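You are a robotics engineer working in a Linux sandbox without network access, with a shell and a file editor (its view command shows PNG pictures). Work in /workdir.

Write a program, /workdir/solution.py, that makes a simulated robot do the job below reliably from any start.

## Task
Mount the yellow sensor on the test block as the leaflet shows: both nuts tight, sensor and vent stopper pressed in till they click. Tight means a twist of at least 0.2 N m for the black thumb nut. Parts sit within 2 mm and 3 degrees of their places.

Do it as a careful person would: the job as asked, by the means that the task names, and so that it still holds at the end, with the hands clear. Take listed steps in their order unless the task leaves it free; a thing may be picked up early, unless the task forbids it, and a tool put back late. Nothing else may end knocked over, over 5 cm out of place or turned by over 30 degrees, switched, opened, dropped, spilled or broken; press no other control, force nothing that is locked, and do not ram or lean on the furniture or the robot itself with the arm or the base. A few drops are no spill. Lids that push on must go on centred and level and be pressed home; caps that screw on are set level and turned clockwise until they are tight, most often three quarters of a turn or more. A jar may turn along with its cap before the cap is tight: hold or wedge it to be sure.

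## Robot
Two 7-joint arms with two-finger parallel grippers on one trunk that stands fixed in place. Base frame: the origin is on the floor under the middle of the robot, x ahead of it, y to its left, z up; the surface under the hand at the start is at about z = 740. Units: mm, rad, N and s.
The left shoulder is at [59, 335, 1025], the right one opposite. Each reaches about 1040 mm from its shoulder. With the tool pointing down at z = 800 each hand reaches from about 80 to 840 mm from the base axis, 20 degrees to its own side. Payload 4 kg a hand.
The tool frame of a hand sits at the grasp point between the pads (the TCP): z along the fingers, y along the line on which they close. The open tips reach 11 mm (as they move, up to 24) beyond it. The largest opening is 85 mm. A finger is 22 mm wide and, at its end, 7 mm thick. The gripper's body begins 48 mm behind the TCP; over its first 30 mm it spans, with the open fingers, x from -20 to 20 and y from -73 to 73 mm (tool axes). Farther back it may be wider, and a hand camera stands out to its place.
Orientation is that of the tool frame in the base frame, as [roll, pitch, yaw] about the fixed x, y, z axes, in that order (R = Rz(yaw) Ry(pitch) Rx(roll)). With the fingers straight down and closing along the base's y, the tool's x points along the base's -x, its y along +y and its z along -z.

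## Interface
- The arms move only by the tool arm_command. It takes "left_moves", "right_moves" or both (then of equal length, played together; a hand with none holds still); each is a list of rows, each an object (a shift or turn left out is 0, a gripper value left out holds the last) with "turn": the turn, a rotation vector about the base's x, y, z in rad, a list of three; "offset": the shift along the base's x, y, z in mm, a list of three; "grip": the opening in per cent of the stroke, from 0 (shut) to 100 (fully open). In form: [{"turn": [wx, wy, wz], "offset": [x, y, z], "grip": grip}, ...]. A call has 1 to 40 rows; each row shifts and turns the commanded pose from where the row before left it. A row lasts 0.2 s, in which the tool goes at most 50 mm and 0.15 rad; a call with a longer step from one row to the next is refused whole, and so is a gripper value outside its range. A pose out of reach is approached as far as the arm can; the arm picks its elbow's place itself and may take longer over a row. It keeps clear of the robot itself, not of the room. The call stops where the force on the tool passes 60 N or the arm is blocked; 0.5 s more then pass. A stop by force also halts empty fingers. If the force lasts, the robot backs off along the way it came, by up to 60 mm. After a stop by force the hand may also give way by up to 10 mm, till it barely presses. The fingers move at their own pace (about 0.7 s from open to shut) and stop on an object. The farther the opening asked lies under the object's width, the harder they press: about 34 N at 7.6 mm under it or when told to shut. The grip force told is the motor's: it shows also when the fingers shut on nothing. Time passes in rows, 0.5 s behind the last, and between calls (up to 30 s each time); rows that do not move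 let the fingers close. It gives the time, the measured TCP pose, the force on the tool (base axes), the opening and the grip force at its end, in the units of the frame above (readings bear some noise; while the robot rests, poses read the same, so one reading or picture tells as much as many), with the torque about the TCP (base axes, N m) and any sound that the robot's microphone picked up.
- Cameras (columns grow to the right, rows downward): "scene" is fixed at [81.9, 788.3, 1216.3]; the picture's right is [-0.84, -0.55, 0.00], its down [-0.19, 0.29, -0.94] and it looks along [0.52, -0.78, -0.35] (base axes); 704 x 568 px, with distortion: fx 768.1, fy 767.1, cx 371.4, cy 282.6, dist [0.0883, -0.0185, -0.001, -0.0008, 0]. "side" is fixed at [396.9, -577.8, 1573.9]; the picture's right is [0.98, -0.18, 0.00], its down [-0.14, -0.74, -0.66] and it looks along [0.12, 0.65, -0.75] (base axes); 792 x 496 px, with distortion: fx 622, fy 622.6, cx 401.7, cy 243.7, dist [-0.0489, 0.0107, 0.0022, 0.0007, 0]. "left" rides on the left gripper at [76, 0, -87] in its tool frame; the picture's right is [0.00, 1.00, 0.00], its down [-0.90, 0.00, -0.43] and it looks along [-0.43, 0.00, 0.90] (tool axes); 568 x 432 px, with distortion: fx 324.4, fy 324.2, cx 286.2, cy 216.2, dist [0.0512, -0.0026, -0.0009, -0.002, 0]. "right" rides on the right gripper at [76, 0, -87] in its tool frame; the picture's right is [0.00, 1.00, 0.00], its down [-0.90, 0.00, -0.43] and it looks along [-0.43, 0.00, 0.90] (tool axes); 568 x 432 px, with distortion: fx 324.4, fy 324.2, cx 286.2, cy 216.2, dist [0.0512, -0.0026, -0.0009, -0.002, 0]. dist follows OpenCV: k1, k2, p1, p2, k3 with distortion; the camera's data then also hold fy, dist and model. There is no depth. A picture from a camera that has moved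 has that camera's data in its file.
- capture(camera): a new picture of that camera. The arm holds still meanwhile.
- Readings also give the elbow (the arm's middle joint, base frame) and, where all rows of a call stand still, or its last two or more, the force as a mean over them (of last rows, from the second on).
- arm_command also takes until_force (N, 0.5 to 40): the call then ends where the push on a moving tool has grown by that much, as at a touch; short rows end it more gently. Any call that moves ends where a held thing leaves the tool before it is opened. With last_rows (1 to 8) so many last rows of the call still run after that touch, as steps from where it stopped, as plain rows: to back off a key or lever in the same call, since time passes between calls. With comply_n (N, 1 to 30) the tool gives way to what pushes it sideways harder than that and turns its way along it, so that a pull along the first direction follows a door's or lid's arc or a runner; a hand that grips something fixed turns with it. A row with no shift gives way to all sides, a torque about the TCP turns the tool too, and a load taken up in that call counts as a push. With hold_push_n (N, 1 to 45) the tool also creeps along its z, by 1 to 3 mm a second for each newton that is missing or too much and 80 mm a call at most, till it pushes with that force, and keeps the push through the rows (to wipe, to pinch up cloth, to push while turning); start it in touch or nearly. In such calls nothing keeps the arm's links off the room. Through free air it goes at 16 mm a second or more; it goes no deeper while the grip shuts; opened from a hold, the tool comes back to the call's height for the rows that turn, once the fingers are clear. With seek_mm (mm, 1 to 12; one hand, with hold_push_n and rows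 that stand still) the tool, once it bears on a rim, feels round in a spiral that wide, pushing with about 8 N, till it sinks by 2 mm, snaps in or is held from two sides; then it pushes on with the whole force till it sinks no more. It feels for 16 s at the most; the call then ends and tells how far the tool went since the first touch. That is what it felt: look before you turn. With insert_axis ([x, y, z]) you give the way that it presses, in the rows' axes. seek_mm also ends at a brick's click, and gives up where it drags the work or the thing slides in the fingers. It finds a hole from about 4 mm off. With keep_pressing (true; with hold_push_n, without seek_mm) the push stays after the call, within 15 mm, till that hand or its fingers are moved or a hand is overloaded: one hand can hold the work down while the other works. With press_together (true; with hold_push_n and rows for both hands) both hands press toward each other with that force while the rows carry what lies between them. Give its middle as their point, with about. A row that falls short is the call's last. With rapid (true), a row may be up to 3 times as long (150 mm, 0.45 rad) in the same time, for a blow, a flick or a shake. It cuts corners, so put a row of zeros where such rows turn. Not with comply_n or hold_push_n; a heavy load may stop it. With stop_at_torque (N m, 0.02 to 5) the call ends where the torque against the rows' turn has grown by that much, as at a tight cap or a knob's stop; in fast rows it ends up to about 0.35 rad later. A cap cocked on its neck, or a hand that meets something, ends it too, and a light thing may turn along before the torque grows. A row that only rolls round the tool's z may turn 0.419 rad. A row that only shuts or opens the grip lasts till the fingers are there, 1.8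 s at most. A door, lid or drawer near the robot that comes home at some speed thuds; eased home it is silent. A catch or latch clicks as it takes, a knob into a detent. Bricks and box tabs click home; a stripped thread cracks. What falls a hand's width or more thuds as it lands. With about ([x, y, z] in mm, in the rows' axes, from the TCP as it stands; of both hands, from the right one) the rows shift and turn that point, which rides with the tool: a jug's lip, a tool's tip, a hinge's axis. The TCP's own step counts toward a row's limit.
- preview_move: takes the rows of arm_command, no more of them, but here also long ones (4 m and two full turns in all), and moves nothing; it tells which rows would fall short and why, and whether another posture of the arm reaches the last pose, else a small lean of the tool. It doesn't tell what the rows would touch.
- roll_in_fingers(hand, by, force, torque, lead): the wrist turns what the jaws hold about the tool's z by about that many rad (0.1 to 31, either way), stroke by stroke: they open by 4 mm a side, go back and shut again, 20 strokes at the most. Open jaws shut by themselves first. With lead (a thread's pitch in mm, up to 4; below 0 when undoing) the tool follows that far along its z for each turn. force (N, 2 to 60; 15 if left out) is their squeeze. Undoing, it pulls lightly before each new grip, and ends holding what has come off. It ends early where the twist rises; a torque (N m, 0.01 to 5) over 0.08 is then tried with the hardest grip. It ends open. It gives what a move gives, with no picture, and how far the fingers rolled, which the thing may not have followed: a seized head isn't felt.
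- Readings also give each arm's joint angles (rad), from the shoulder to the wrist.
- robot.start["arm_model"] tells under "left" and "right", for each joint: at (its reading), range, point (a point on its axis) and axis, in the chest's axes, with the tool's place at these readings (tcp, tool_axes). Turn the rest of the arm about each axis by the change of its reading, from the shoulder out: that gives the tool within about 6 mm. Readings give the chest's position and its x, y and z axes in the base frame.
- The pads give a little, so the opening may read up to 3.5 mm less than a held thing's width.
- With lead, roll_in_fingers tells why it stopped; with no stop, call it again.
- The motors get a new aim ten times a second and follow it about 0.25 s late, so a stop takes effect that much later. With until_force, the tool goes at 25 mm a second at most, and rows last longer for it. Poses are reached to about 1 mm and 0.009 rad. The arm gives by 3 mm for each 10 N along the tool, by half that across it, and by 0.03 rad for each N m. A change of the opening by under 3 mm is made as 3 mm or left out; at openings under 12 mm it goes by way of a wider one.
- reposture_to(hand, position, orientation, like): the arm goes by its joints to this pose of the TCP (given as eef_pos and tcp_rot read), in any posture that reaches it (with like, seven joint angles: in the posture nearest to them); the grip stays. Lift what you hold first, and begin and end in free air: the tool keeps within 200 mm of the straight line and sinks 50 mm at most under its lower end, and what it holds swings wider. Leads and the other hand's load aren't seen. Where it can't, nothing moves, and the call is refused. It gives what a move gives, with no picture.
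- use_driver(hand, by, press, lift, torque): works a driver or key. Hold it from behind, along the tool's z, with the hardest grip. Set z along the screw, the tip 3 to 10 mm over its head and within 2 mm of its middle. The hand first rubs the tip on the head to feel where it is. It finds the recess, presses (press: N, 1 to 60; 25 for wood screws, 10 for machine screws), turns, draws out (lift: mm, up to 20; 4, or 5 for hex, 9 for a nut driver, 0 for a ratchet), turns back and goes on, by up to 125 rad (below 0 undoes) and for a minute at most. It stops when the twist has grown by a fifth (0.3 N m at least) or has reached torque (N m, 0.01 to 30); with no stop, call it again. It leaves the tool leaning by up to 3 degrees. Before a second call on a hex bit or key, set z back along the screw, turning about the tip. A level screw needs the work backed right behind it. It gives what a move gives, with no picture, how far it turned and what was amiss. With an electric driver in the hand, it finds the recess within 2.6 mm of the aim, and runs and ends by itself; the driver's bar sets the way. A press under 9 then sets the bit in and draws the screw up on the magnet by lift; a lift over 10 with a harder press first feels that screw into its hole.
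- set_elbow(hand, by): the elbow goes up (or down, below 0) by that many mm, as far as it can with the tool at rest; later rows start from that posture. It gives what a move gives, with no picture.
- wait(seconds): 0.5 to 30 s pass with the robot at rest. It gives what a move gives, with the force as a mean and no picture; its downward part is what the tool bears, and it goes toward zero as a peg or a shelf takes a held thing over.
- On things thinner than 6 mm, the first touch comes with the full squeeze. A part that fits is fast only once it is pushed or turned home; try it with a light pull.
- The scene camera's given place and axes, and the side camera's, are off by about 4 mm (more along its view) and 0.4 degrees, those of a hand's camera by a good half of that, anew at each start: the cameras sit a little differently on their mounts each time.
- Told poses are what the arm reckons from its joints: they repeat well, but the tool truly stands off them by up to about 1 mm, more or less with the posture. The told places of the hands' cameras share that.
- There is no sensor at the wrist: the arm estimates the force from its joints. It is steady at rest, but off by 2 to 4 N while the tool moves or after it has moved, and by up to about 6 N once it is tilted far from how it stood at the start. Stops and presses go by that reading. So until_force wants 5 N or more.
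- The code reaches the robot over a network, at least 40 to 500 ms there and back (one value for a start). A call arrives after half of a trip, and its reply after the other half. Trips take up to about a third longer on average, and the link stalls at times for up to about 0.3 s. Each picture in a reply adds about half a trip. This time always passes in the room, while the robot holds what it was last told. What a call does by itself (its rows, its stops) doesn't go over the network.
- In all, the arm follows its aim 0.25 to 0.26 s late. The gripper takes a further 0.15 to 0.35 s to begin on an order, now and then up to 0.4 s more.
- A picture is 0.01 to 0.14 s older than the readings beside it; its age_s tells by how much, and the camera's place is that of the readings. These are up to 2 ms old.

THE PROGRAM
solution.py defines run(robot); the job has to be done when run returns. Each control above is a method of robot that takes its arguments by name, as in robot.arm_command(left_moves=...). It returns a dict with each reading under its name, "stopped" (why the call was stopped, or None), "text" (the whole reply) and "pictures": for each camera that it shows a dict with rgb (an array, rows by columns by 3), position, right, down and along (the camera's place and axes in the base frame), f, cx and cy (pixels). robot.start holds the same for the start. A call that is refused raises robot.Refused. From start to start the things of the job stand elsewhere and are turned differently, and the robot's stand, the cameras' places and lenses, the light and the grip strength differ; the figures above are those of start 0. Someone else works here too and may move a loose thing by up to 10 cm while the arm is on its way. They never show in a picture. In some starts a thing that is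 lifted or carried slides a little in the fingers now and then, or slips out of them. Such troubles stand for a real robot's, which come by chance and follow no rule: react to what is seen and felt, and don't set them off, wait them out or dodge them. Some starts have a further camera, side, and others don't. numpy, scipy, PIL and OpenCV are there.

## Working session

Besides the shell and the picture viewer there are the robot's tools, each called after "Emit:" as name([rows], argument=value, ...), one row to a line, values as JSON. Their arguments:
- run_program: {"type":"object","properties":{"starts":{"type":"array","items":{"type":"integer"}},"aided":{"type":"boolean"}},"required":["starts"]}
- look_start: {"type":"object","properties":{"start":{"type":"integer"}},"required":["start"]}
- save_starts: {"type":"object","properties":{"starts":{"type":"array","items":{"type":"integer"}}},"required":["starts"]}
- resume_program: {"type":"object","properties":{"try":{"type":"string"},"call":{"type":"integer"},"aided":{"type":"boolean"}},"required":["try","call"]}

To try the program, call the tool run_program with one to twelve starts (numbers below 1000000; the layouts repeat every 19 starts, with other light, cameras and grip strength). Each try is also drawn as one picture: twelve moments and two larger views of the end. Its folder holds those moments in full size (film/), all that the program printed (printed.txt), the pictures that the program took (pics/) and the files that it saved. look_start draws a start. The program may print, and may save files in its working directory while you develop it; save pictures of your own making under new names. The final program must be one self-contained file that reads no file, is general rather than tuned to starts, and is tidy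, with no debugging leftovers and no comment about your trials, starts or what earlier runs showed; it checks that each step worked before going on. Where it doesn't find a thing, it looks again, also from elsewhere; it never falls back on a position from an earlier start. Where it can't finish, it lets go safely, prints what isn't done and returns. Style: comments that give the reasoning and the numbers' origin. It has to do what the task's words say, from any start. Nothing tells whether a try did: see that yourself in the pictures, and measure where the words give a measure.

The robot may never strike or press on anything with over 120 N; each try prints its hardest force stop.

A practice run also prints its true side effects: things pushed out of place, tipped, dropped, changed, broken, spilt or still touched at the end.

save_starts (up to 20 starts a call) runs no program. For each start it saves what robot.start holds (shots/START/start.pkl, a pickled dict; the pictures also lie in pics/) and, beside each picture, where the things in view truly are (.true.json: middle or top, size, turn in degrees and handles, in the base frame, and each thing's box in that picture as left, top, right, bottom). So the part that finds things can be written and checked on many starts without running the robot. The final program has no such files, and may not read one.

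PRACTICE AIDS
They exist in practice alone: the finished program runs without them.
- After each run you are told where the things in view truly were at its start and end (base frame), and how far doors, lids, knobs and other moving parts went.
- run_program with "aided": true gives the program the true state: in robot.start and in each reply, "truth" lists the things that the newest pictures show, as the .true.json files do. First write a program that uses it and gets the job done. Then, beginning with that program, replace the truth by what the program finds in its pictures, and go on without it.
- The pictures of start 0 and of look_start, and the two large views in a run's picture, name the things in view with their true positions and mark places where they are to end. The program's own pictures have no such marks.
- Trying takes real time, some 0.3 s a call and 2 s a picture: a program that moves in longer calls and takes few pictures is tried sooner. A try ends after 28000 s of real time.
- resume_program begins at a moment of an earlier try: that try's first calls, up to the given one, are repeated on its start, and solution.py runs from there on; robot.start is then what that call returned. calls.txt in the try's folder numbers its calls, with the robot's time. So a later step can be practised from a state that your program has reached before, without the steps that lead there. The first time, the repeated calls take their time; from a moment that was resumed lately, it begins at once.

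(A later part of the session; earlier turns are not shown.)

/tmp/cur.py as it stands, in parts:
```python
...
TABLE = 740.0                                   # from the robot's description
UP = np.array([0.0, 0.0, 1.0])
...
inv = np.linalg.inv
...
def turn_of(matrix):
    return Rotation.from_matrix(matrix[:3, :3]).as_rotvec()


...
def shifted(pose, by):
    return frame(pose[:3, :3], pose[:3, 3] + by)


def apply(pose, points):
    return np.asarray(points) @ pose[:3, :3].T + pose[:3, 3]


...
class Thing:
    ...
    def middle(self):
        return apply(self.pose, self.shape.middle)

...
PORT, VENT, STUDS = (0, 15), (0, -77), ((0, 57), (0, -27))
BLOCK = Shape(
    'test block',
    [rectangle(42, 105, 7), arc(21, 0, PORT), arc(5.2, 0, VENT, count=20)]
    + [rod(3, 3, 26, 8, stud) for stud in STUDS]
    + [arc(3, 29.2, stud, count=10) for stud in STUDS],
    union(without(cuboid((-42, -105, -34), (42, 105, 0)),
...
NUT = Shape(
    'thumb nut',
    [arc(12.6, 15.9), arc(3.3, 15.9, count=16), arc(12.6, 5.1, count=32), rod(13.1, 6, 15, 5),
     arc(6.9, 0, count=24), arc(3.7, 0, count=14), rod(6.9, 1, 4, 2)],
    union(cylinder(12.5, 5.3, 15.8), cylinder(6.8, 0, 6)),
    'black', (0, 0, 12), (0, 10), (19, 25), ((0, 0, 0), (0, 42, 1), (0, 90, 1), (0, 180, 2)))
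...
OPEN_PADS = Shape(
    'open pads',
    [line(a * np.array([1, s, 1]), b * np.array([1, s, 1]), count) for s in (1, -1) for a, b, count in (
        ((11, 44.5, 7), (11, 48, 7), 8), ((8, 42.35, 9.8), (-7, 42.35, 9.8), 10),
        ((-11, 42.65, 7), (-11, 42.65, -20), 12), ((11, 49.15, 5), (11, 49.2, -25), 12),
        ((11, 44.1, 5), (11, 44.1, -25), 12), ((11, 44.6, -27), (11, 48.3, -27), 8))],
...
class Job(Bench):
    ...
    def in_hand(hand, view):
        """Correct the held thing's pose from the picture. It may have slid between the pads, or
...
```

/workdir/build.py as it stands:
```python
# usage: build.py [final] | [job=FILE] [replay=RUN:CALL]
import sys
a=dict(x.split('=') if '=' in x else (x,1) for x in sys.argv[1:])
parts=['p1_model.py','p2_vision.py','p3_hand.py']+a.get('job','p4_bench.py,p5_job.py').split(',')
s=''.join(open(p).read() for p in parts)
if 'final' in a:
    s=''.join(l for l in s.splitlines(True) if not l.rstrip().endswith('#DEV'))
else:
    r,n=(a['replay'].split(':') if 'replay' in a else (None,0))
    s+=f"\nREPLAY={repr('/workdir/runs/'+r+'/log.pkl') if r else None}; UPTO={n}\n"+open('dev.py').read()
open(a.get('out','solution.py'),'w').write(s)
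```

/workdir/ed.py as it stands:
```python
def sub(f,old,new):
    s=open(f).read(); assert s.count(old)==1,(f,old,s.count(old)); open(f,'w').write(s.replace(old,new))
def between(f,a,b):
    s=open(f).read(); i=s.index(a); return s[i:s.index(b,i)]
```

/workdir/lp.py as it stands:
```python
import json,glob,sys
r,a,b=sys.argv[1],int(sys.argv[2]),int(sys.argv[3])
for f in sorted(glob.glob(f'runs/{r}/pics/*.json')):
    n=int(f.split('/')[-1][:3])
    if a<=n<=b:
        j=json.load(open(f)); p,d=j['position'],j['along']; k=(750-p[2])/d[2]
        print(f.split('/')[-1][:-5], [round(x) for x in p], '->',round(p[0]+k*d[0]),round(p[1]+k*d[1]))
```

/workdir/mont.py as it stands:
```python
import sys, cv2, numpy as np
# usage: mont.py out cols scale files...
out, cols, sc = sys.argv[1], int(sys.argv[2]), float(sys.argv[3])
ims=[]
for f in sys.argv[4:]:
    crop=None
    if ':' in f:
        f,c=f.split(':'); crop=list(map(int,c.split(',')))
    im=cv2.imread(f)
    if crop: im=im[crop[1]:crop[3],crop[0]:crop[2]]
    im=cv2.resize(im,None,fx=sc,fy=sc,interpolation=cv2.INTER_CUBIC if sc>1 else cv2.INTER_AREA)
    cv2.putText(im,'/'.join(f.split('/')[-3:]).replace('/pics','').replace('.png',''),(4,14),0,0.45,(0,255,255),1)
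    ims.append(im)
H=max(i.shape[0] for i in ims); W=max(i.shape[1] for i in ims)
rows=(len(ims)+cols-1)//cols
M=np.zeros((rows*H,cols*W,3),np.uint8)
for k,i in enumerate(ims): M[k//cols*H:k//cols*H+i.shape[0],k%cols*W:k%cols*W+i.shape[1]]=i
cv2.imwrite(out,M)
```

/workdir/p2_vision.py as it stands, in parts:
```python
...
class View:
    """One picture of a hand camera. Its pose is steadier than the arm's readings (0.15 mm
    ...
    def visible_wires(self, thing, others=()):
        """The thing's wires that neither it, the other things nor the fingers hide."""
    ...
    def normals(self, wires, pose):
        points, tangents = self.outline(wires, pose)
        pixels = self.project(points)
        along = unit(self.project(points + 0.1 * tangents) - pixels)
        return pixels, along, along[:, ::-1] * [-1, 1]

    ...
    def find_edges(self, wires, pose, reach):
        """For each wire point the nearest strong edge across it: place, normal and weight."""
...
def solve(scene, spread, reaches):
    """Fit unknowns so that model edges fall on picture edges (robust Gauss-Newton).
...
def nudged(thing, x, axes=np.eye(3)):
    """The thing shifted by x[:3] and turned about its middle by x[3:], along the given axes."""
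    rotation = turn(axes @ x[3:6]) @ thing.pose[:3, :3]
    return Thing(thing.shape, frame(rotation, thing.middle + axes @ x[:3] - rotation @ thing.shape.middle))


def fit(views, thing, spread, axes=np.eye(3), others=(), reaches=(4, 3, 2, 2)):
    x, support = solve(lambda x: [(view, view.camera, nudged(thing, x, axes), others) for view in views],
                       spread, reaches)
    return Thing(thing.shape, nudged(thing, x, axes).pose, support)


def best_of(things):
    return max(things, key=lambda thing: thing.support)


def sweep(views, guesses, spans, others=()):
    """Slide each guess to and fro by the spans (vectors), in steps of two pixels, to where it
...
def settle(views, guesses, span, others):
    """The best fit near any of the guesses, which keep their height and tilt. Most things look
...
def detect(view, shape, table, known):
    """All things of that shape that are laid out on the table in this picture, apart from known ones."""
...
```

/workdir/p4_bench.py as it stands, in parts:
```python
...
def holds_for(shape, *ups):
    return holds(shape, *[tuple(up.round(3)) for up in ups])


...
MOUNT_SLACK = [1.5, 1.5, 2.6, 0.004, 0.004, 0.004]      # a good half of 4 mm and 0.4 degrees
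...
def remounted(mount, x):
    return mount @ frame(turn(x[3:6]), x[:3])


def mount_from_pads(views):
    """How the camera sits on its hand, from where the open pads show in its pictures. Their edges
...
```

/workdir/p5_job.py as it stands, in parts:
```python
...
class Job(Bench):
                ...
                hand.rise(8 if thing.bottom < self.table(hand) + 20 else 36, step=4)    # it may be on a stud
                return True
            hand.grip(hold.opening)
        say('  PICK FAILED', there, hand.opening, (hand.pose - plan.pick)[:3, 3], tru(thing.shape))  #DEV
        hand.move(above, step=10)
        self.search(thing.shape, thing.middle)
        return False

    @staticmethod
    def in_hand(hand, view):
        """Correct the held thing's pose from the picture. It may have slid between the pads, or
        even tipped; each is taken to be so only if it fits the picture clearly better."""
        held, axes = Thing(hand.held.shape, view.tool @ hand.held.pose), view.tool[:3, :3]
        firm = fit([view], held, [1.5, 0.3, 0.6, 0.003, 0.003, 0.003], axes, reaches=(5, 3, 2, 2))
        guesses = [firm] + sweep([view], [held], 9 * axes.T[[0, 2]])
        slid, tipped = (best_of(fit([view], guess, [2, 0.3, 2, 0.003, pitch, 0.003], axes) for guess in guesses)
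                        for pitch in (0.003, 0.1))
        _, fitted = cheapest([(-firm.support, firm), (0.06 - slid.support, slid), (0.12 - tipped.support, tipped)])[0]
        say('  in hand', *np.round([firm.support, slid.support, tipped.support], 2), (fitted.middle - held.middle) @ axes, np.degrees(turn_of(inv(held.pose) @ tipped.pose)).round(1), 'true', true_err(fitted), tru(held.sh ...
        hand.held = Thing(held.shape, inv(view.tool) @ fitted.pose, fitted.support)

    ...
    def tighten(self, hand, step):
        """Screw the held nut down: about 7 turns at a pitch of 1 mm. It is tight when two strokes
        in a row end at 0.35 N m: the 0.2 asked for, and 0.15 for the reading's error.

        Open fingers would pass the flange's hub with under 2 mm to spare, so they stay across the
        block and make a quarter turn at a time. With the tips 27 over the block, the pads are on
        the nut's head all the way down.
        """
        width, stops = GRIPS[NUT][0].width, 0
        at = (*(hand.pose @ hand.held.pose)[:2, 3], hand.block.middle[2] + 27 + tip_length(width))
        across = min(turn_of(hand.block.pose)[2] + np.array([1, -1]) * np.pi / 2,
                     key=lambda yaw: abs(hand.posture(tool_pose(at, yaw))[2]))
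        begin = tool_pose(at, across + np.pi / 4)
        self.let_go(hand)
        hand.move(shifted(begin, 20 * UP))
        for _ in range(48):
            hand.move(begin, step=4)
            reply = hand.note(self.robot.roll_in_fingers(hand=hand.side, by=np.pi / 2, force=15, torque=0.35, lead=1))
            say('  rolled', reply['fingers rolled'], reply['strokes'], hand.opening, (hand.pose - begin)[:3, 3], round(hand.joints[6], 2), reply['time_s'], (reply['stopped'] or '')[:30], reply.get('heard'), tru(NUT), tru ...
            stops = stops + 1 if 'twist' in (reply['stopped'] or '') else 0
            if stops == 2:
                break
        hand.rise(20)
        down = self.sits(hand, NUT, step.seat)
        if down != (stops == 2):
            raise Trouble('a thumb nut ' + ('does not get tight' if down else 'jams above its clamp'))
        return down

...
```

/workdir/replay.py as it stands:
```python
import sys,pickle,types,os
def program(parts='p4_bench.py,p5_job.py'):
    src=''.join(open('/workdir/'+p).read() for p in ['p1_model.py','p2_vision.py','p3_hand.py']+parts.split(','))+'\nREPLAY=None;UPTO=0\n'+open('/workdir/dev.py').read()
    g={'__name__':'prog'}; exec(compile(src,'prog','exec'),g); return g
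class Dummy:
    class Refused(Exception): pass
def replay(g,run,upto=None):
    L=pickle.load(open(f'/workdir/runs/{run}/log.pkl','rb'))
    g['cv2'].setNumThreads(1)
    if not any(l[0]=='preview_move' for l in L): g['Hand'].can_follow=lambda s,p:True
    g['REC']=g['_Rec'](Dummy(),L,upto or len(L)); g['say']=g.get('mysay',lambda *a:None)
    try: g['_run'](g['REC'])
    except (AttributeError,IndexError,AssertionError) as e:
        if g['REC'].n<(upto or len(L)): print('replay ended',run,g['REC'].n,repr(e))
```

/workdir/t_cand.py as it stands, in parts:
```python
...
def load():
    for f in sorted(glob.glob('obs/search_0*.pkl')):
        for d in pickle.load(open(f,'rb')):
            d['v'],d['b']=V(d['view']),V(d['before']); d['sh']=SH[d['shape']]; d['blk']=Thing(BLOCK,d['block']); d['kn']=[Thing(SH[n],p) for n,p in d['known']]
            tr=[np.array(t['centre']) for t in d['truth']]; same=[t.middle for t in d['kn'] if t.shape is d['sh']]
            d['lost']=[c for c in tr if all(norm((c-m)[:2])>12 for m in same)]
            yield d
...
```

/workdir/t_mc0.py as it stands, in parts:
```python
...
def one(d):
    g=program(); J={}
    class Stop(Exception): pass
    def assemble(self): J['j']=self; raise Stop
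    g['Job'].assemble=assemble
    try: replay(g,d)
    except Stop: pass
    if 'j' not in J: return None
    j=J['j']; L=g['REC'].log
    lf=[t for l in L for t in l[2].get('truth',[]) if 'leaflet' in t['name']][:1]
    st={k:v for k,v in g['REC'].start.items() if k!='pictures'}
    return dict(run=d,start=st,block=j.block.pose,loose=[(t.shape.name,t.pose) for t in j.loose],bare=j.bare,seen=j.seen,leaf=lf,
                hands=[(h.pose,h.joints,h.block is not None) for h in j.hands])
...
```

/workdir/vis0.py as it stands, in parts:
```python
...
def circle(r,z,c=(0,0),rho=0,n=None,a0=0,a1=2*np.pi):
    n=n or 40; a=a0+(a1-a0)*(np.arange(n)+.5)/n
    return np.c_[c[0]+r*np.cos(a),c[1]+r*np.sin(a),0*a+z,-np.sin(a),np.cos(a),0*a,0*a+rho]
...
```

```bash
cd /workdir; python3 lp.py 063_start130 10 50; cat > t_130.py <<'E'
import json,sys,types,glob
from replay import *
g=program(); globals().update(g)
g['say']=lambda *a:print(*a); g['tru']=lambda s:''; g['true_err']=lambda t:''
P='runs/063_start130/pics/'
N=[int(f.split('/')[-1][:3]) for f in sorted(glob.glob(P+'*_right.png'))][1:]
def pic(n):
    j=json.load(open(P+'%03d_right.json'%n)); j['rgb']=cv2.imread(P+'%03d_right.png'%n)[...,::-1].copy(); return j
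V=lambda n,m=np.eye(4),o=85:View(pic(n),o,m)
vs=[V(n) for n in N[:3]]
m=mount_from_pads(vs)
for v in vs: v.camera=v.told@m
views=[V(n,m) for n in N[3:7]]
blocks=[b for v in vs+views for b in detect(v,BLOCK,TABLE,[])]
block=best_of(settle([view],[best_of(blocks)],8,()) for view in views)
def scene(x):
    cameras = [view.told @ remounted(m, x) for view in views]
    return [(view, camera, Thing(OPEN_PADS, view.tool), ()) for view, camera in zip(views, cameras)] \
        + [(view, shifted(camera, error), nudged(block, x[6:12]), ()) for view, camera, error in zip(views, cameras, x[12:].reshape(-1, 3))]
x, support = solve(scene, MOUNT_SLACK + [3, 3, 3, 0.002, 0.002, 0.02] + [0.2] * 3 * len(views), (6, 4, 3, 2, 2))
m=remounted(m,x); block=nudged(block,x[6:12]); print(support,m[:3,3],block.middle)
hold=[h for h in holds_for(NUT,UP) if h.suits_seat][0]
for n in (227,313,590):
  for dx in (-1,0,1,2):
    v=V(n,m,25.5); h=types.SimpleNamespace(held=Thing(NUT,shifted(hold.pose,[dx,0,0]))); Job.in_hand(h,v); print(n,dx,'->',(h.held.pose-hold.pose)[:3,3],np.degrees(turn_of(inv(hold.pose)@h.held.pose)),v.tool[:3,3])
    if dx==0:
        f=Thing(NUT,v.tool@h.held.pose); w=v.visible_wires(f); px,_,_=v.normals(w,f.pose); e,_,t=v.find_edges(w,f.pose,2)
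        c=np.array([285,270]); S=6
        im=cv2.resize(np.clip(3*v.rgb[c[1]-50:c[1]+55,c[0]-50:c[0]+50][...,::-1],0,255).astype(np.uint8),None,fx=S,fy=S,interpolation=cv2.INTER_CUBIC)
        for p,q,tt in zip(px,e,t):
            cv2.circle(im,tuple((((p-c+[50,50])+.5)*S).astype(int)),2,(0,0,255),-1)
            cv2.circle(im,tuple((((q-c+[50,50])+.5)*S).astype(int)),2,(255,255,0) if tt>.5 else (255,0,255),-1)
        cv2.imwrite(f'v/s{n}.png',im)
E
python3 t_130.py; python3 mont.py v/m.png 3 0.8 v/s227.png v/s313.png v/s590.png
```

```text
010_left [599, 73, 1087] -> 599 235
013_left [600, -106, 1086] -> 600 56
020_right [599, -255, 1088] -> 600 -416
023_right [599, -74, 1087] -> 600 -236
026_right [600, 106, 1087] -> 601 -56
030_right [659, 18, 1018] -> 573 70
034_right [528, 20, 983] -> 585 69
038_right [605, 151, 1018] -> 579 55
041_right [540, -71, 945] -> 586 83
048_left [486, 5, 965] -> 592 71
0.8553928693004698 [ 1.28 -3.53 -4.32] [579.72  64.52 774.16]
  in hand 0.51 0.53 0.55 [ 0.32 -0.04  0.36] [ 0.   1.5 -0. ] true  
227 -1 -> [-0.68 -0.04  0.36] [-0.    0.02  0.  ] [579.67 122.68 844.02]
  in hand 0.5 0.53 0.55 [-0.59 -0.06  0.25] [ 0.   1.5 -0. ] true  
227 0 -> [-0.59 -0.06  0.25] [-0.    0.03  0.  ] [579.67 122.68 844.02]
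  in hand 0.49 0.53 0.55 [-1.51 -0.05  0.16] [ 0.   1.5 -0. ] true  
227 1 -> [-0.5  -0.05  0.16] [-0.    0.02  0.  ] [579.67 122.68 844.02]
  in hand 0.48 0.53 0.55 [-2.41 -0.05  0.07] [ 0.   1.5 -0. ] true  
227 2 -> [-0.41 -0.05  0.07] [-0.    0.02  0.  ] [579.67 122.68 844.02]
  in hand 0.52 0.57 0.58 [1.13 0.04 0.64] [ 0.   1.1 -0. ] true  
313 -1 -> [0.13 0.04 0.64] [0.   0.02 0.  ] [579.35  38.54 844.93]
  in hand 0.51 0.57 0.58 [-1.28 -0.02  2.43] [ 0.   0.7 -0. ] true  
313 0 -> [-1.28 -0.02  2.43] [ 0.    0.01 -0.  ] [579.35  38.54 844.93]
  in hand 0.5 0.57 0.58 [-1.99 -0.02  2.07] [ 0.   1.1 -0. ] true  
313 1 -> [-0.98 -0.02  2.07] [ 0.    0.01 -0.  ] [579.35  38.54 844.93]
  in hand 0.49 0.57 0.58 [-3.26 -0.02  2.4 ] [ 0.   0.7 -0. ] true  
313 2 -> [-1.25 -0.02  2.4 ] [ 0.    0.01 -0.  ] [579.35  38.54 844.93]
  in hand 0.43 0.67 0.68 [-2.42 -0.03  3.94] [ 0.   0.3 -0. ] true  
590 -1 -> [-3.42 -0.03  3.94] [ 0.    0.01 -0.  ] [579.77  36.48 844.9 ]
  in hand 0.42 0.68 0.68 [-3.01 -0.03  3.4 ] [-0.   0.8  0. ] true  
590 0 -> [-3.   -0.03  3.4 ] [-0.    0.02 -0.  ] [579.77  36.48 844.9 ]
  in hand 0.42 0.68 0.68 [-4.   -0.03  3.39] [-0.   0.8  0. ] true  
590 1 -> [-2.99 -0.03  3.39] [-0.    0.02 -0.  ] [579.77  36.48 844.9 ]
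  in hand 0.32 0.68 0.68 [-4.99 -0.03  3.38] [ 0.   0.9 -0. ] true  
590 2 -> [-2.99 -0.03  3.38] [-0.    0.02 -0.  ] [579.77  36.48 844.9 ]
```

View /workdir/v/m.png

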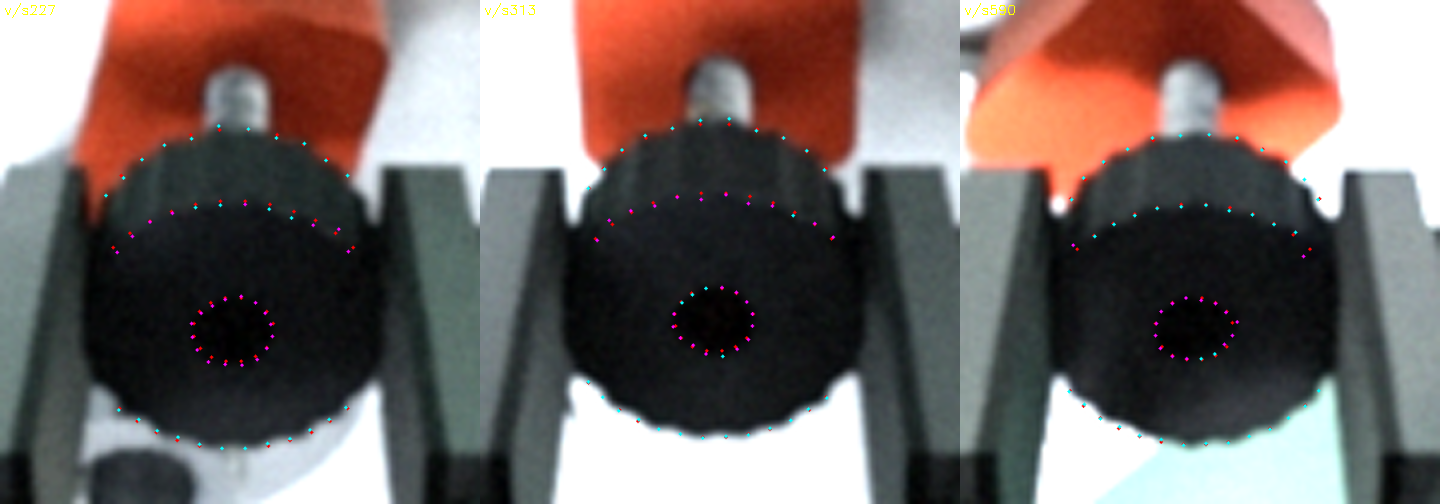

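```bash
cd /workdir; cat > t_slid.py <<'E'
import glob,re,pickle,numpy as np
from scipy.spatial.transform import Rotation as Ro
rows=[]
for f in sorted(glob.glob('runs/0[3456]*/trace.txt')):
    if int(f[5:8])<30: continue
    L=open(f).read().split('\n'); cur=None; log=None; first=False
    for i,l in enumerate(L):
        m=re.match(r'\[\d+\] (centring ring|adapter flange|claw clamp|thumb nut|yellow sensor|vent stopper) (left|right).*lean \[(.*?)\]',l)
        if m: cur,side,lean=m[1],m[2],m[3]; first=True
        m=re.match(r'\[(\d+)\]   in hand ([\d.]+) ([\d.]+) ([\d.]+) \[(.*?)\] \[(.*?)\] true \[(.*?)\]',l)
        if m and first:
            first=False
            if log is None: log=pickle.load(open(f.replace('trace.txt','log.pkl'),'rb'))
            n=int(m[1]); A=Ro.from_euler('xyz',log[n][2][side+'_tcp_rot']).as_matrix()
            a,b,c=map(float,m.group(2,3,4)); k=max((a,'firm'),(b-.06,'slid'),(c-.12,'tip'))[1]
            d=np.array(m[5].split(),float); e=np.array(m[7].split(),float)@A
            nxt=[x for x in L[i+1:i+4] if 'lowered' in x or 'seek' in x]
            rows.append((cur,k,f[5:-10],a,b,d,e,d-e,-A[2],sum('seek' in x for x in nxt)))
np.set_printoptions(precision=1,suppress=True,linewidth=200)
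for s in sorted(set(r[0] for r in rows)):
    F=[r for r in rows if r[0]==s and r[1]=='firm']; print(s,'firm',len(F),'err mean',np.mean([r[6] for r in F],0),'sd',np.std([r[6] for r in F],0),'true d sd',np.std([r[7] for r in F],0),'seeks',sum(r[9]>0 for r in F))
    for r in rows:
        if r[0]==s and r[1]!='firm': print('   ',r[1],r[2],r[3],r[4],'fit',r[5],'err',r[6],'true',r[7],'down',r[8],'seek',r[9])
E
time python3 t_slid.py
```

```text
Traceback (most recent call last):
  File "/workdir/t_slid.py", line 14, in <module>
    n=int(m[1]); A=Ro.from_euler('xyz',log[n][2][side+'_tcp_rot']).as_matrix()
                                       ~~~~~~~~~^^^^^^^^^^^^^^^^^
KeyError: 'left_tcp_rot'

real	0m0.398s
user	0m0.515s
sys	0m0.057s
```

```bash
cd /workdir; sed -i "s/n=int(m\[1\]); A=/n=max(k for k in range(min(int(m[1])+1,len(log))) if side+'_tcp_rot' in log[k][2]); A=/" t_slid.py; time python3 t_slid.py
```

```text
adapter flange firm 56 err mean [-0.2  0.1 -0.7] sd [0.8 0.7 0.5] true d sd [0.8 0.7 0.6] seeks 0
    tip 032_start24 0.6 0.77 fit [-0.9 -0.   4.2] err [-0.3 -0.3 -1.1] true [-0.6  0.2  5.3] down [-0.4  0.   0.9] seek 0
    slid 039_start35 0.48 0.58 fit [-2.   0.   0.9] err [-0.7 -1.3  0.3] true [-1.4  1.3  0.6] down [ 0.1 -0.   1. ] seek 0
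    slid 059_start92 0.36 0.82 fit [-1.2 -0.  -1.3] err [-0.2 -0.5 -1. ] true [-1.1  0.5 -0.3] down [ 0. -0.  1.] seek 0
centring ring firm 60 err mean [ 0.1  0.  -0.7] sd [0.8 0.7 0.6] true d sd [0.8 0.7 0.7] seeks 0
    slid 037_start29 0.45 0.64 fit [-0.9 -0.1  3.7] err [-0.9  1.2 -0.3] true [ 0.1 -1.3  4. ] down [-0.  0.  1.] seek 0
    slid 041_start34 0.61 0.71 fit [-0.  -0.   2.5] err [-1.1  1.3 -0.5] true [ 1.1 -1.3  3. ] down [-0. -0.  1.] seek 0
claw clamp firm 111 err mean [-0.1 -0.1 -0.2] sd [0.7 0.7 0.6] true d sd [0.8 0.7 0.6] seeks 0
    tip 030_start25 0.59 0.59 fit [ 0.1 -0.   2.3] err [-0.9  0.3 -0.4] true [ 0.9 -0.3  2.7] down [0.3 0.  1. ] seek 0
    tip 032_start19 0.61 0.63 fit [-1.   0.   1.1] err [-0.9  0.8  0.3] true [-0.1 -0.8  0.8] down [-0. -0.  1.] seek 0
    slid 032_start24 0.54 0.82 fit [-1.3  0.   3.7] err [-1.1 -0.5  0.2] true [-0.2  0.5  3.6] down [-0.1  0.   1. ] seek 0
    tip 035_start28 0.73 0.73 fit [ 0.1 -0.   1.4] err [ 0.4  0.4 -0.1] true [-0.3 -0.4  1.5] down [0. 0. 1.] seek 0
    tip 036_start28 0.49 0.55 fit [-1.3 -0.1  2.2] err [-0.6 -0.9  0.1] true [-0.6  0.8  2.1] down [-0. -0.  1.] seek 0
    tip 036_start28 0.57 0.58 fit [-1.  -0.1  2.4] err [-0.  -0.2  0.1] true [-1.   0.1  2.3] down [0. 0. 1.] seek 0
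    tip 039_start34 0.63 0.64 fit [ 0.6 -0.1  0.5] err [-0.7  1.1 -0.4] true [ 1.4 -1.2  1. ] down [-0.6 -0.5  0.6] seek 0
    tip 041_start32 0.58 0.6 fit [-0.6 -0.   1.4] err [-0.5  0.3  0.1] true [-0.  -0.3  1.2] down [-0.1 -0.   1. ] seek 0
    tip 041_start36 0.55 0.55 fit [ 0.  -0.   2.4] err [ 0.5 -1.  -1. ] true [-0.5  1.   3.3] down [-0.  0.  1.] seek 0
    tip 043_start37 0.8 0.84 fit [-0.5 -0.1 -0.8] err [ 0.2 -1.1 -0.2] true [-0.7  1.  -0.5] down [-0.9 -0.   0.5] seek 0
    tip 043_start39 0.74 0.74 fit [ 0.2 -0.   1.1] err [-0.2  0.2 -0.1] true [ 0.4 -0.2  1.2] down [-0. -0.  1.] seek 0
    tip 043_start41 0.69 0.7 fit [ 0.1 -0.   1.2] err [-0.7  0.  -0.4] true [ 0.8 -0.   1.6] down [-0. -0.  1.] seek 0
    tip 058_start73 0.76 0.77 fit [ 0.1 -0.1  0.7] err [-1.4  0.4  0.5] true [ 1.5 -0.5  0.2] down [0. 0. 1.] seek 0
    tip 059_start77 0.72 0.76 fit [-0.3 -0.   0.8] err [ 1.2  0.6 -0.4] true [-1.5 -0.6  1.2] down [-0. -0.  1.] seek 0
    tip 059_start83 0.53 0.53 fit [ 1.1 -0.   1.7] err [-0.4  1.1 -0.5] true [ 1.5 -1.1  2.2] down [ 0.3 -0.   1. ] seek 0
thumb nut firm 92 err mean [-0.3  0.  -0.2] sd [0.8 0.7 0.6] true d sd [0.9 0.7 0.6] seeks 5
    tip 039_start32 0.76 0.77 fit [-1.4 -0.   1.8] err [-0.1 -1.1  2. ] true [-1.3  1.  -0.2] down [-0.8 -0.   0.6] seek 0
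    slid 039_start36 0.39 0.73 fit [-1.  -0.   5.3] err [-1.7 -1.4  0.4] true [0.7 1.4 4.9] down [0. 0. 1.] seek 0
    slid 041_start31 0.47 0.53 fit [-0.9 -0.   1.3] err [-2.1 -0.3  0.7] true [1.1 0.3 0.6] down [-0. -0.  1.] seek 1
    slid 041_start33 0.54 0.62 fit [-1.4  0.1  2.4] err [-2.  -0.4  0.9] true [0.6 0.5 1.5] down [-0.  0.  1.] seek 0
    slid 041_start35 0.14 0.65 fit [-1.1  0.  10.1] err [-2.5 -0.2  0.4] true [1.4 0.2 9.7] down [-0. -0.  1.] seek 0
    slid 043_start39 0.43 0.56 fit [-1.5 -0.1  2.2] err [-0.8 -0.1  1.6] true [-0.7  0.   0.6] down [0. 0. 1.] seek 1
    tip 059_start80 0.53 0.55 fit [-0.5  0.1 -0.2] err [ 1.  -0.3  0.6] true [-1.5  0.4 -0.8] down [ 0. -0.  1.] seek 0
    slid 059_start84 0.5 0.58 fit [-1.8 -0.   2.1] err [-0.2  0.1  1. ] true [-1.6 -0.1  1.1] down [ 0. -0.  1.] seek 0
    slid 059_start92 0.55 0.62 fit [-1.8  0.   1.9] err [-0.5  0.6  1.6] true [-1.3 -0.6  0.3] down [ 0. -0.  1.] seek 1
    slid 061_start103 0.5 0.62 fit [-1.4 -0.   2.3] err [0.4 0.1 0.8] true [-1.7 -0.1  1.5] down [-0. -0.  1.] seek 0
    slid 061_start103 0.57 0.66 fit [-1.1 -0.1  1.8] err [0.  0.  1.6] true [-1.1 -0.1  0.2] down [0. 0. 1.] seek 0
    slid 064_start130 0.47 0.53 fit [-1.   0.   1.8] err [-1.4 -0.4  2. ] true [ 0.5  0.4 -0.3] down [-0.  0.  1.] seek 0
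    slid 064_start130 0.54 0.62 fit [-1.2 -0.   1.9] err [-2.1 -0.3  1.5] true [0.9 0.3 0.4] down [ 0. -0.  1.] seek 0
vent stopper firm 41 err mean [ 0.8  0.1 -0.5] sd [0.8 0.7 0.7] true d sd [0.6 0.7 0.7] seeks 3
    tip 030_start26 0.77 0.76 fit [ 0.  -0.1  0.4] err [ 0.3  1.1 -1. ] true [-0.3 -1.1  1.4] down [-0.9  0.   0.5] seek 0
    tip 032_start20 0.71 0.75 fit [-0.6  0.1  0.2] err [-1.6 -0.1 -0.4] true [1.1 0.2 0.6] down [-0. -0.  1.] seek 0
    slid 032_start24 0.59 0.67 fit [-0.5  0.1  0.8] err [-0.9  0.1 -0.3] true [0.4 0.  1.1] down [-0. -0.  1.] seek 0
    slid 034_start22 0.81 0.92 fit [ 0.7  0.  -2.4] err [ 1.7  0.3 -2.2] true [-1.  -0.3 -0.1] down [-0.9  0.   0.5] seek 0
    slid 036_start27 0.81 0.9 fit [ 0.6  0.1 -1.4] err [1.4 0.2 0.4] true [-0.8 -0.1 -1.7] down [-0.9  0.   0.5] seek 0
    tip 039_start33 0.7 0.72 fit [ 0.8  0.1 -0.1] err [ 1.7  0.4 -0.6] true [-0.9 -0.3  0.6] down [-0.6  0.3  0.7] seek 0
    slid 041_start31 0.75 0.81 fit [-0.3  0.1  0.2] err [-0.7 -0.5 -1.1] true [0.4 0.6 1.3] down [-0.  0.  1.] seek 0
    slid 041_start35 0.62 0.68 fit [-2.  -0.   3.6] err [-3.2 -1.3  3.3] true [1.2 1.3 0.3] down [0.4 0.  0.9] seek 0
    slid 043_start38 0.55 0.62 fit [-2.  -0.1  1.6] err [-1.3 -1.4  0.8] true [-0.8  1.3  0.8] down [0. 0. 1.] seek 0
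    tip 058_start54 0.75 0.75 fit [-0.6 -0.  -0.1] err [ 1.5  0.8 -0.4] true [-2.1 -0.9  0.3] down [-0.9 -0.   0.5] seek 0
    slid 058_start73 0.69 0.78 fit [-0.8 -0.1  2.2] err [-0.1 -0.6  1.1] true [-0.7  0.5  1.1] down [ 0.5 -0.   0.9] seek 0
    tip 059_start83 0.8 0.81 fit [ 1.9 -0.   0.1] err [ 2.9 -0.6 -0.4] true [-1.   0.6  0.5] down [-0.9  0.   0.5] seek 0
    slid 059_start84 0.54 0.64 fit [-2.5  0.   3.2] err [-1.9  0.7  2.5] true [-0.5 -0.6  0.7] down [0. 0. 1.] seek 0
    tip 059_start86 0.79 0.8 fit [ 0.4 -0.   0.1] err [-0.2 -0.5 -1. ] true [0.6 0.5 1. ] down [-0.9 -0.   0.5] seek 0
    slid 061_start103 0.55 0.63 fit [-1.4 -0.1  2.7] err [0.2 1.  0.7] true [-1.6 -1.1  2. ] down [ 0. -0.  1.] seek 0
    slid 064_start126 0.61 0.67 fit [-0.5 -0.   0.3] err [ 0.5  0.1 -0.7] true [-1.  -0.1  1. ] down [-0. -0.  1.] seek 0
    slid 064_start130 0.73 0.79 fit [ 0.3 -0.1  0.3] err [0.5 0.4 0.2] true [-0.2 -0.5  0.1] down [ 0.5 -0.   0.9] seek 0
yellow sensor firm 43 err mean [ 0.5  0.  -0.9] sd [0.9 0.6 0.6] true d sd [0.9 0.7 0.6] seeks 0
    tip 041_start35 0.38 0.52 fit [ 0.  -0.  -0.8] err [ 0.9  0.9 -0.5] true [-0.8 -0.9 -0.4] down [-0.9 -0.   0.5] seek 0
    tip 041_start36 0.61 0.65 fit [0.8 0.  1.1] err [1.  1.  0.5] true [-0.2 -1.   0.6] down [-0.9  0.   0.5] seek 0
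    tip 043_start37 0.42 0.69 fit [-2.5  0.   0.9] err [ 1.7 -0.2 -1.4] true [-4.2  0.2  2.4] down [-0.9  0.   0.5] seek 0
real	0m3.404s
user	0m1.841s
sys	0m1.091s
```

```bash
cd /workdir; python3 - <<'E'
from ed import sub
sub('p5_job.py','''        guesses = [firm] + sweep([view], [held], 9 * axes.T[[0, 2]])
        slid, tipped = (best_of(fit([view], guess, [2, 0.3, 2, 0.003, pitch, 0.003], axes) for guess in guesses)
                        for pitch in (0.003, 0.1))
''','''        # A nut shows little but its outline, which a bright ground makes up to 4 % too small. That
        # would put it 3 mm off along the line of sight, so from upright fingers it slides only down.
        ways, aside = ([2], 0.3) if held.shape is NUT and axes[2, 2] < -0.99 else ([0, 2], 2)
        guesses = [firm] + sweep([view], [held], 9 * axes.T[ways])
        slid, tipped = (best_of(fit([view], guess, [aside, 0.3, 2, 0.003, pitch, 0.003], axes) for guess in guesses)
                        for pitch in (0.003, 0.1))
''')
E
python3 t_130.py | grep -v "in hand"
cat > t_nut2.py <<'E'
from replay import *
import re,glob,numpy as np,multiprocessing as mp
g=program(); globals().update({k:v for k,v in g.items() if not k.startswith('__')}); g['say']=lambda *a:None; g['tru']=lambda s:''; g['true_err']=lambda t:''; cv2.setNumThreads(1)
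src=open('old6/p5_job.py').read(); src=src[src.index('    def in_hand'):src.index('    @staticmethod\n    def aim_for')]
import textwrap; exec(textwrap.dedent(src),g); old=g['in_hand']
hold=[h for h in holds_for(NUT,UP) if h.suits_seat][0]
def one(run):
    log=pickle.load(open(f'runs/{run}/log.pkl','rb')); out=[]; M={}; first=False
    def V(n,side,m,o=85): return View(g['_unpack'](log[n][2])['pictures'][side],o,m)
    def cal(side):
        N=[n for n,l in enumerate(log) if l[0]=='capture' and l[1]['camera']==side]
        vs=[V(n,side,np.eye(4)) for n in N[:3]]; m=mount_from_pads(vs); views=[V(n,side,m) for n in N[3:7]]
        blocks=[b for v in views for b in detect(v,BLOCK,TABLE,[])]
        block=best_of(settle([view],[best_of(blocks)],8,()) for view in views)
        def scene(x):
            cameras = [view.told @ remounted(m, x) for view in views]
            return [(view, camera, Thing(OPEN_PADS, view.tool), ()) for view, camera in zip(views, cameras)] \
                + [(view, shifted(camera, error), nudged(block, x[6:12]), ()) for view, camera, error in zip(views, cameras, x[12:].reshape(-1, 3))]
        x, support = solve(scene, MOUNT_SLACK + [3, 3, 3, 0.002, 0.002, 0.02] + [0.2] * 3 * len(views), (6, 4, 3, 2, 2))
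        return remounted(m,x),nudged(block,x[6:12])
    for l in open(f'runs/{run}/trace.txt'):
        m=re.match(r'\[\d+\] (\w+ \w+) (left|right).*lean \[(.*?)\] stage (\S+)',l)
        if m: side=m[2]; first=m[1]=='thumb nut' and m[4]=='None' and m[3].split()==['0.','0.']
        m=re.match(r'\[(\d+)\]   in hand',l)
        if m and first:
            first=False; n=int(m[1])
            if side not in M: M[side]=cal(side)
            mm,block=M[side]; v=V(n,side,mm,25.5); row=[]
            port=apply(block.pose,(*PORT,0))[:2]; bias=np.r_[port-(np.round((port-30)/50)*50+30),block.middle[2]-774]
            for f in (old,Job.in_hand):
                h=types.SimpleNamespace(held=Thing(NUT,hold.pose)); f(h,v); c=apply(v.tool@h.held.pose,(0,0,8))-bias
                e=min([c-t['centre'] for t in log[n][2]['truth'] if 'nut' in t['name']],key=norm)@v.tool[:3,:3]
                row+= [*(h.held.pose-hold.pose)[[0,2],3],*e[[0,2]]]
            out.append((run,np.array(row)))
    return out
runs='039_start36 041_start35 041_start31 041_start33 043_start39 059_start84 059_start92 061_start103 064_start130 064_start126 064_start128 059_start77 059_start80 059_start83 059_start86 058_start54 058_start73 043_start37 043_start38 043_start40'.split()
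np.set_printoptions(precision=1,suppress=True)
with mp.Pool(2) as p: R=[x for o in p.map(one,runs,1) for x in o]
for r,a in R:
    if abs(a[:4]-a[4:]).max()>0.05: print(r,'old fit',a[:2],'err',a[2:4],'| new fit',a[4:6],'err',a[6:])
A=np.array([a for _,a in R]); print(len(A),'rms x,z old',np.sqrt((A[:,2:4]**2).mean(0)).round(2).tolist(),'new',np.sqrt((A[:,6:]**2).mean(0)).round(2).tolist(),abs(A[:,2]).max(),abs(A[:,6]).max())
E
time timeout 500 python3 t_nut2.py
```

```text
0.8553928693004698 [ 1.28 -3.53 -4.32] [579.72  64.52 774.16]
227 -1 -> [-0.68 -0.04  0.36] [-0.    0.02  0.  ] [579.67 122.68 844.02]
227 0 -> [-0.59 -0.06  0.25] [-0.    0.03  0.  ] [579.67 122.68 844.02]
227 1 -> [-0.5  -0.05  0.16] [-0.    0.02  0.  ] [579.67 122.68 844.02]
227 2 -> [-0.41 -0.05  0.07] [-0.    0.02  0.  ] [579.67 122.68 844.02]
313 -1 -> [0.13 0.04 0.64] [0.   0.02 0.  ] [579.35  38.54 844.93]
313 0 -> [0.22 0.05 0.54] [0.   0.02 0.  ] [579.35  38.54 844.93]
313 1 -> [0.32 0.06 0.44] [0.   0.02 0.  ] [579.35  38.54 844.93]
313 2 -> [0.42 0.07 0.35] [0.   0.02 0.  ] [579.35  38.54 844.93]
590 -1 -> [-0.69  0.08  1.1 ] [-0.    2.24  0.  ] [579.77  36.48 844.9 ]
590 0 -> [-0.6   0.09  1.  ] [-0.    2.32  0.  ] [579.77  36.48 844.9 ]
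590 1 -> [-0.51  0.09  0.91] [-0.    2.39  0.  ] [579.77  36.48 844.9 ]
590 2 -> [ 0.91  0.12 -0.46] [ 0.   3.5 -0. ] [579.77  36.48 844.9 ]
039_start36 old fit [-0.7  5.7] err [-0.2  1.5] | new fit [-0.1  4.8] err [0.4 0.5]
041_start35 old fit [0.7 8.5] err [-0.6  0.8] | new fit [0.5 8.8] err [-0.8  1. ]
043_start39 old fit [-2.3  1.5] err [-1.9  2.1] | new fit [-1.4  0.4] err [-1.1  1. ]
059_start84 old fit [-1.6  2.7] err [-1.3  1.6] | new fit [0.2 1. ] err [ 0.1 -0.1]
061_start103 old fit [-0.6  2.2] err [-0.3  1.4] | new fit [-0.2  1.6] err [0.1 0.7]
061_start103 old fit [-1.8  1.5] err [-1.   2.4] | new fit [-1.1  0.3] err [-0.3  1.3]
064_start130 old fit [-0.8  2.1] err [-1.2  2.2] | new fit [0.3 0.5] err [-0.2  0.6]
40 rms x,z old [0.83, 1.07] new [0.72, 0.84] 1.9395415230413842 1.490478328183301
real	1m22.452s
user	2m37.821s
sys	0m1.864s
```

```bash
cd /workdir; python3 - <<'E'
from ed import sub
sub('p5_job.py','''            if stops == 2:
                break
''','''            if stops == 2 or hand.opening < width:      # tight, or the fingers have found no nut
                break
''')
E
python3 build.py final; awk 'length>120' solution.py; grep -n "say(\|DEV\|REC" solution.py; python3 -c "import solution"; diff old6/solution_final.py solution.py
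```

```text
355,357c355,358
<         Greenness is about 0 on grey things, 0.06 to 0.25 on the table and over 0.33 on the
<         stopper; warmth (red over blue, less the camera's cast) is over 1 on red and yellow.
<         The nuts are darker than the table; the block is lighter even in the shade.
---
>         The camera's cast is taken off by the table's colour. Greenness is then about 0.015 on
>         grey and white things, 0.145 on the table and over 0.33 on the stopper; warmth (red over
>         blue) is over 1 on red and yellow. The nuts are darker than the table; the block is
>         lighter even in the shade.
362d362
<         table = (green > 0.06) & (green < 0.3) & (np.abs(warm) < 0.5)
364,365c364,368
<         if table.any():
<             warm, light = warm - np.median(warm[table]), light - np.median(light[table])
---
>         surely = (green > 0.09) & (green < 0.3) & (np.abs(warm) < 0.5)      # a cast adds up to 0.06
>         if surely.any():
>             green, warm, light = (image - np.median(image[surely]) for image in (green, warm, light))
>             green += 0.145
>         table = (green > 0.06) & (green < 0.3) & (np.abs(warm) < 0.5)
1502,1503c1505,1509
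<         guesses = [firm] + sweep([view], [held], 9 * axes.T[[0, 2]])
<         slid, tipped = (best_of(fit([view], guess, [2, 0.3, 2, 0.003, pitch, 0.003], axes) for guess in guesses)
---
>         # A nut shows little but its outline, which a bright ground makes up to 4 % too small. That
>         # would put it 3 mm off along the line of sight, so from upright fingers it slides only down.
>         ways, aside = ([2], 0.3) if held.shape is NUT and axes[2, 2] < -0.99 else ([0, 2], 2)
>         guesses = [firm] + sweep([view], [held], 9 * axes.T[ways])
>         slid, tipped = (best_of(fit([view], guess, [aside, 0.3, 2, 0.003, pitch, 0.003], axes) for guess in guesses)
1648c1654
<             if stops == 2:
---
>             if stops == 2 or hand.opening < width:      # tight, or the fingers have found no nut
```

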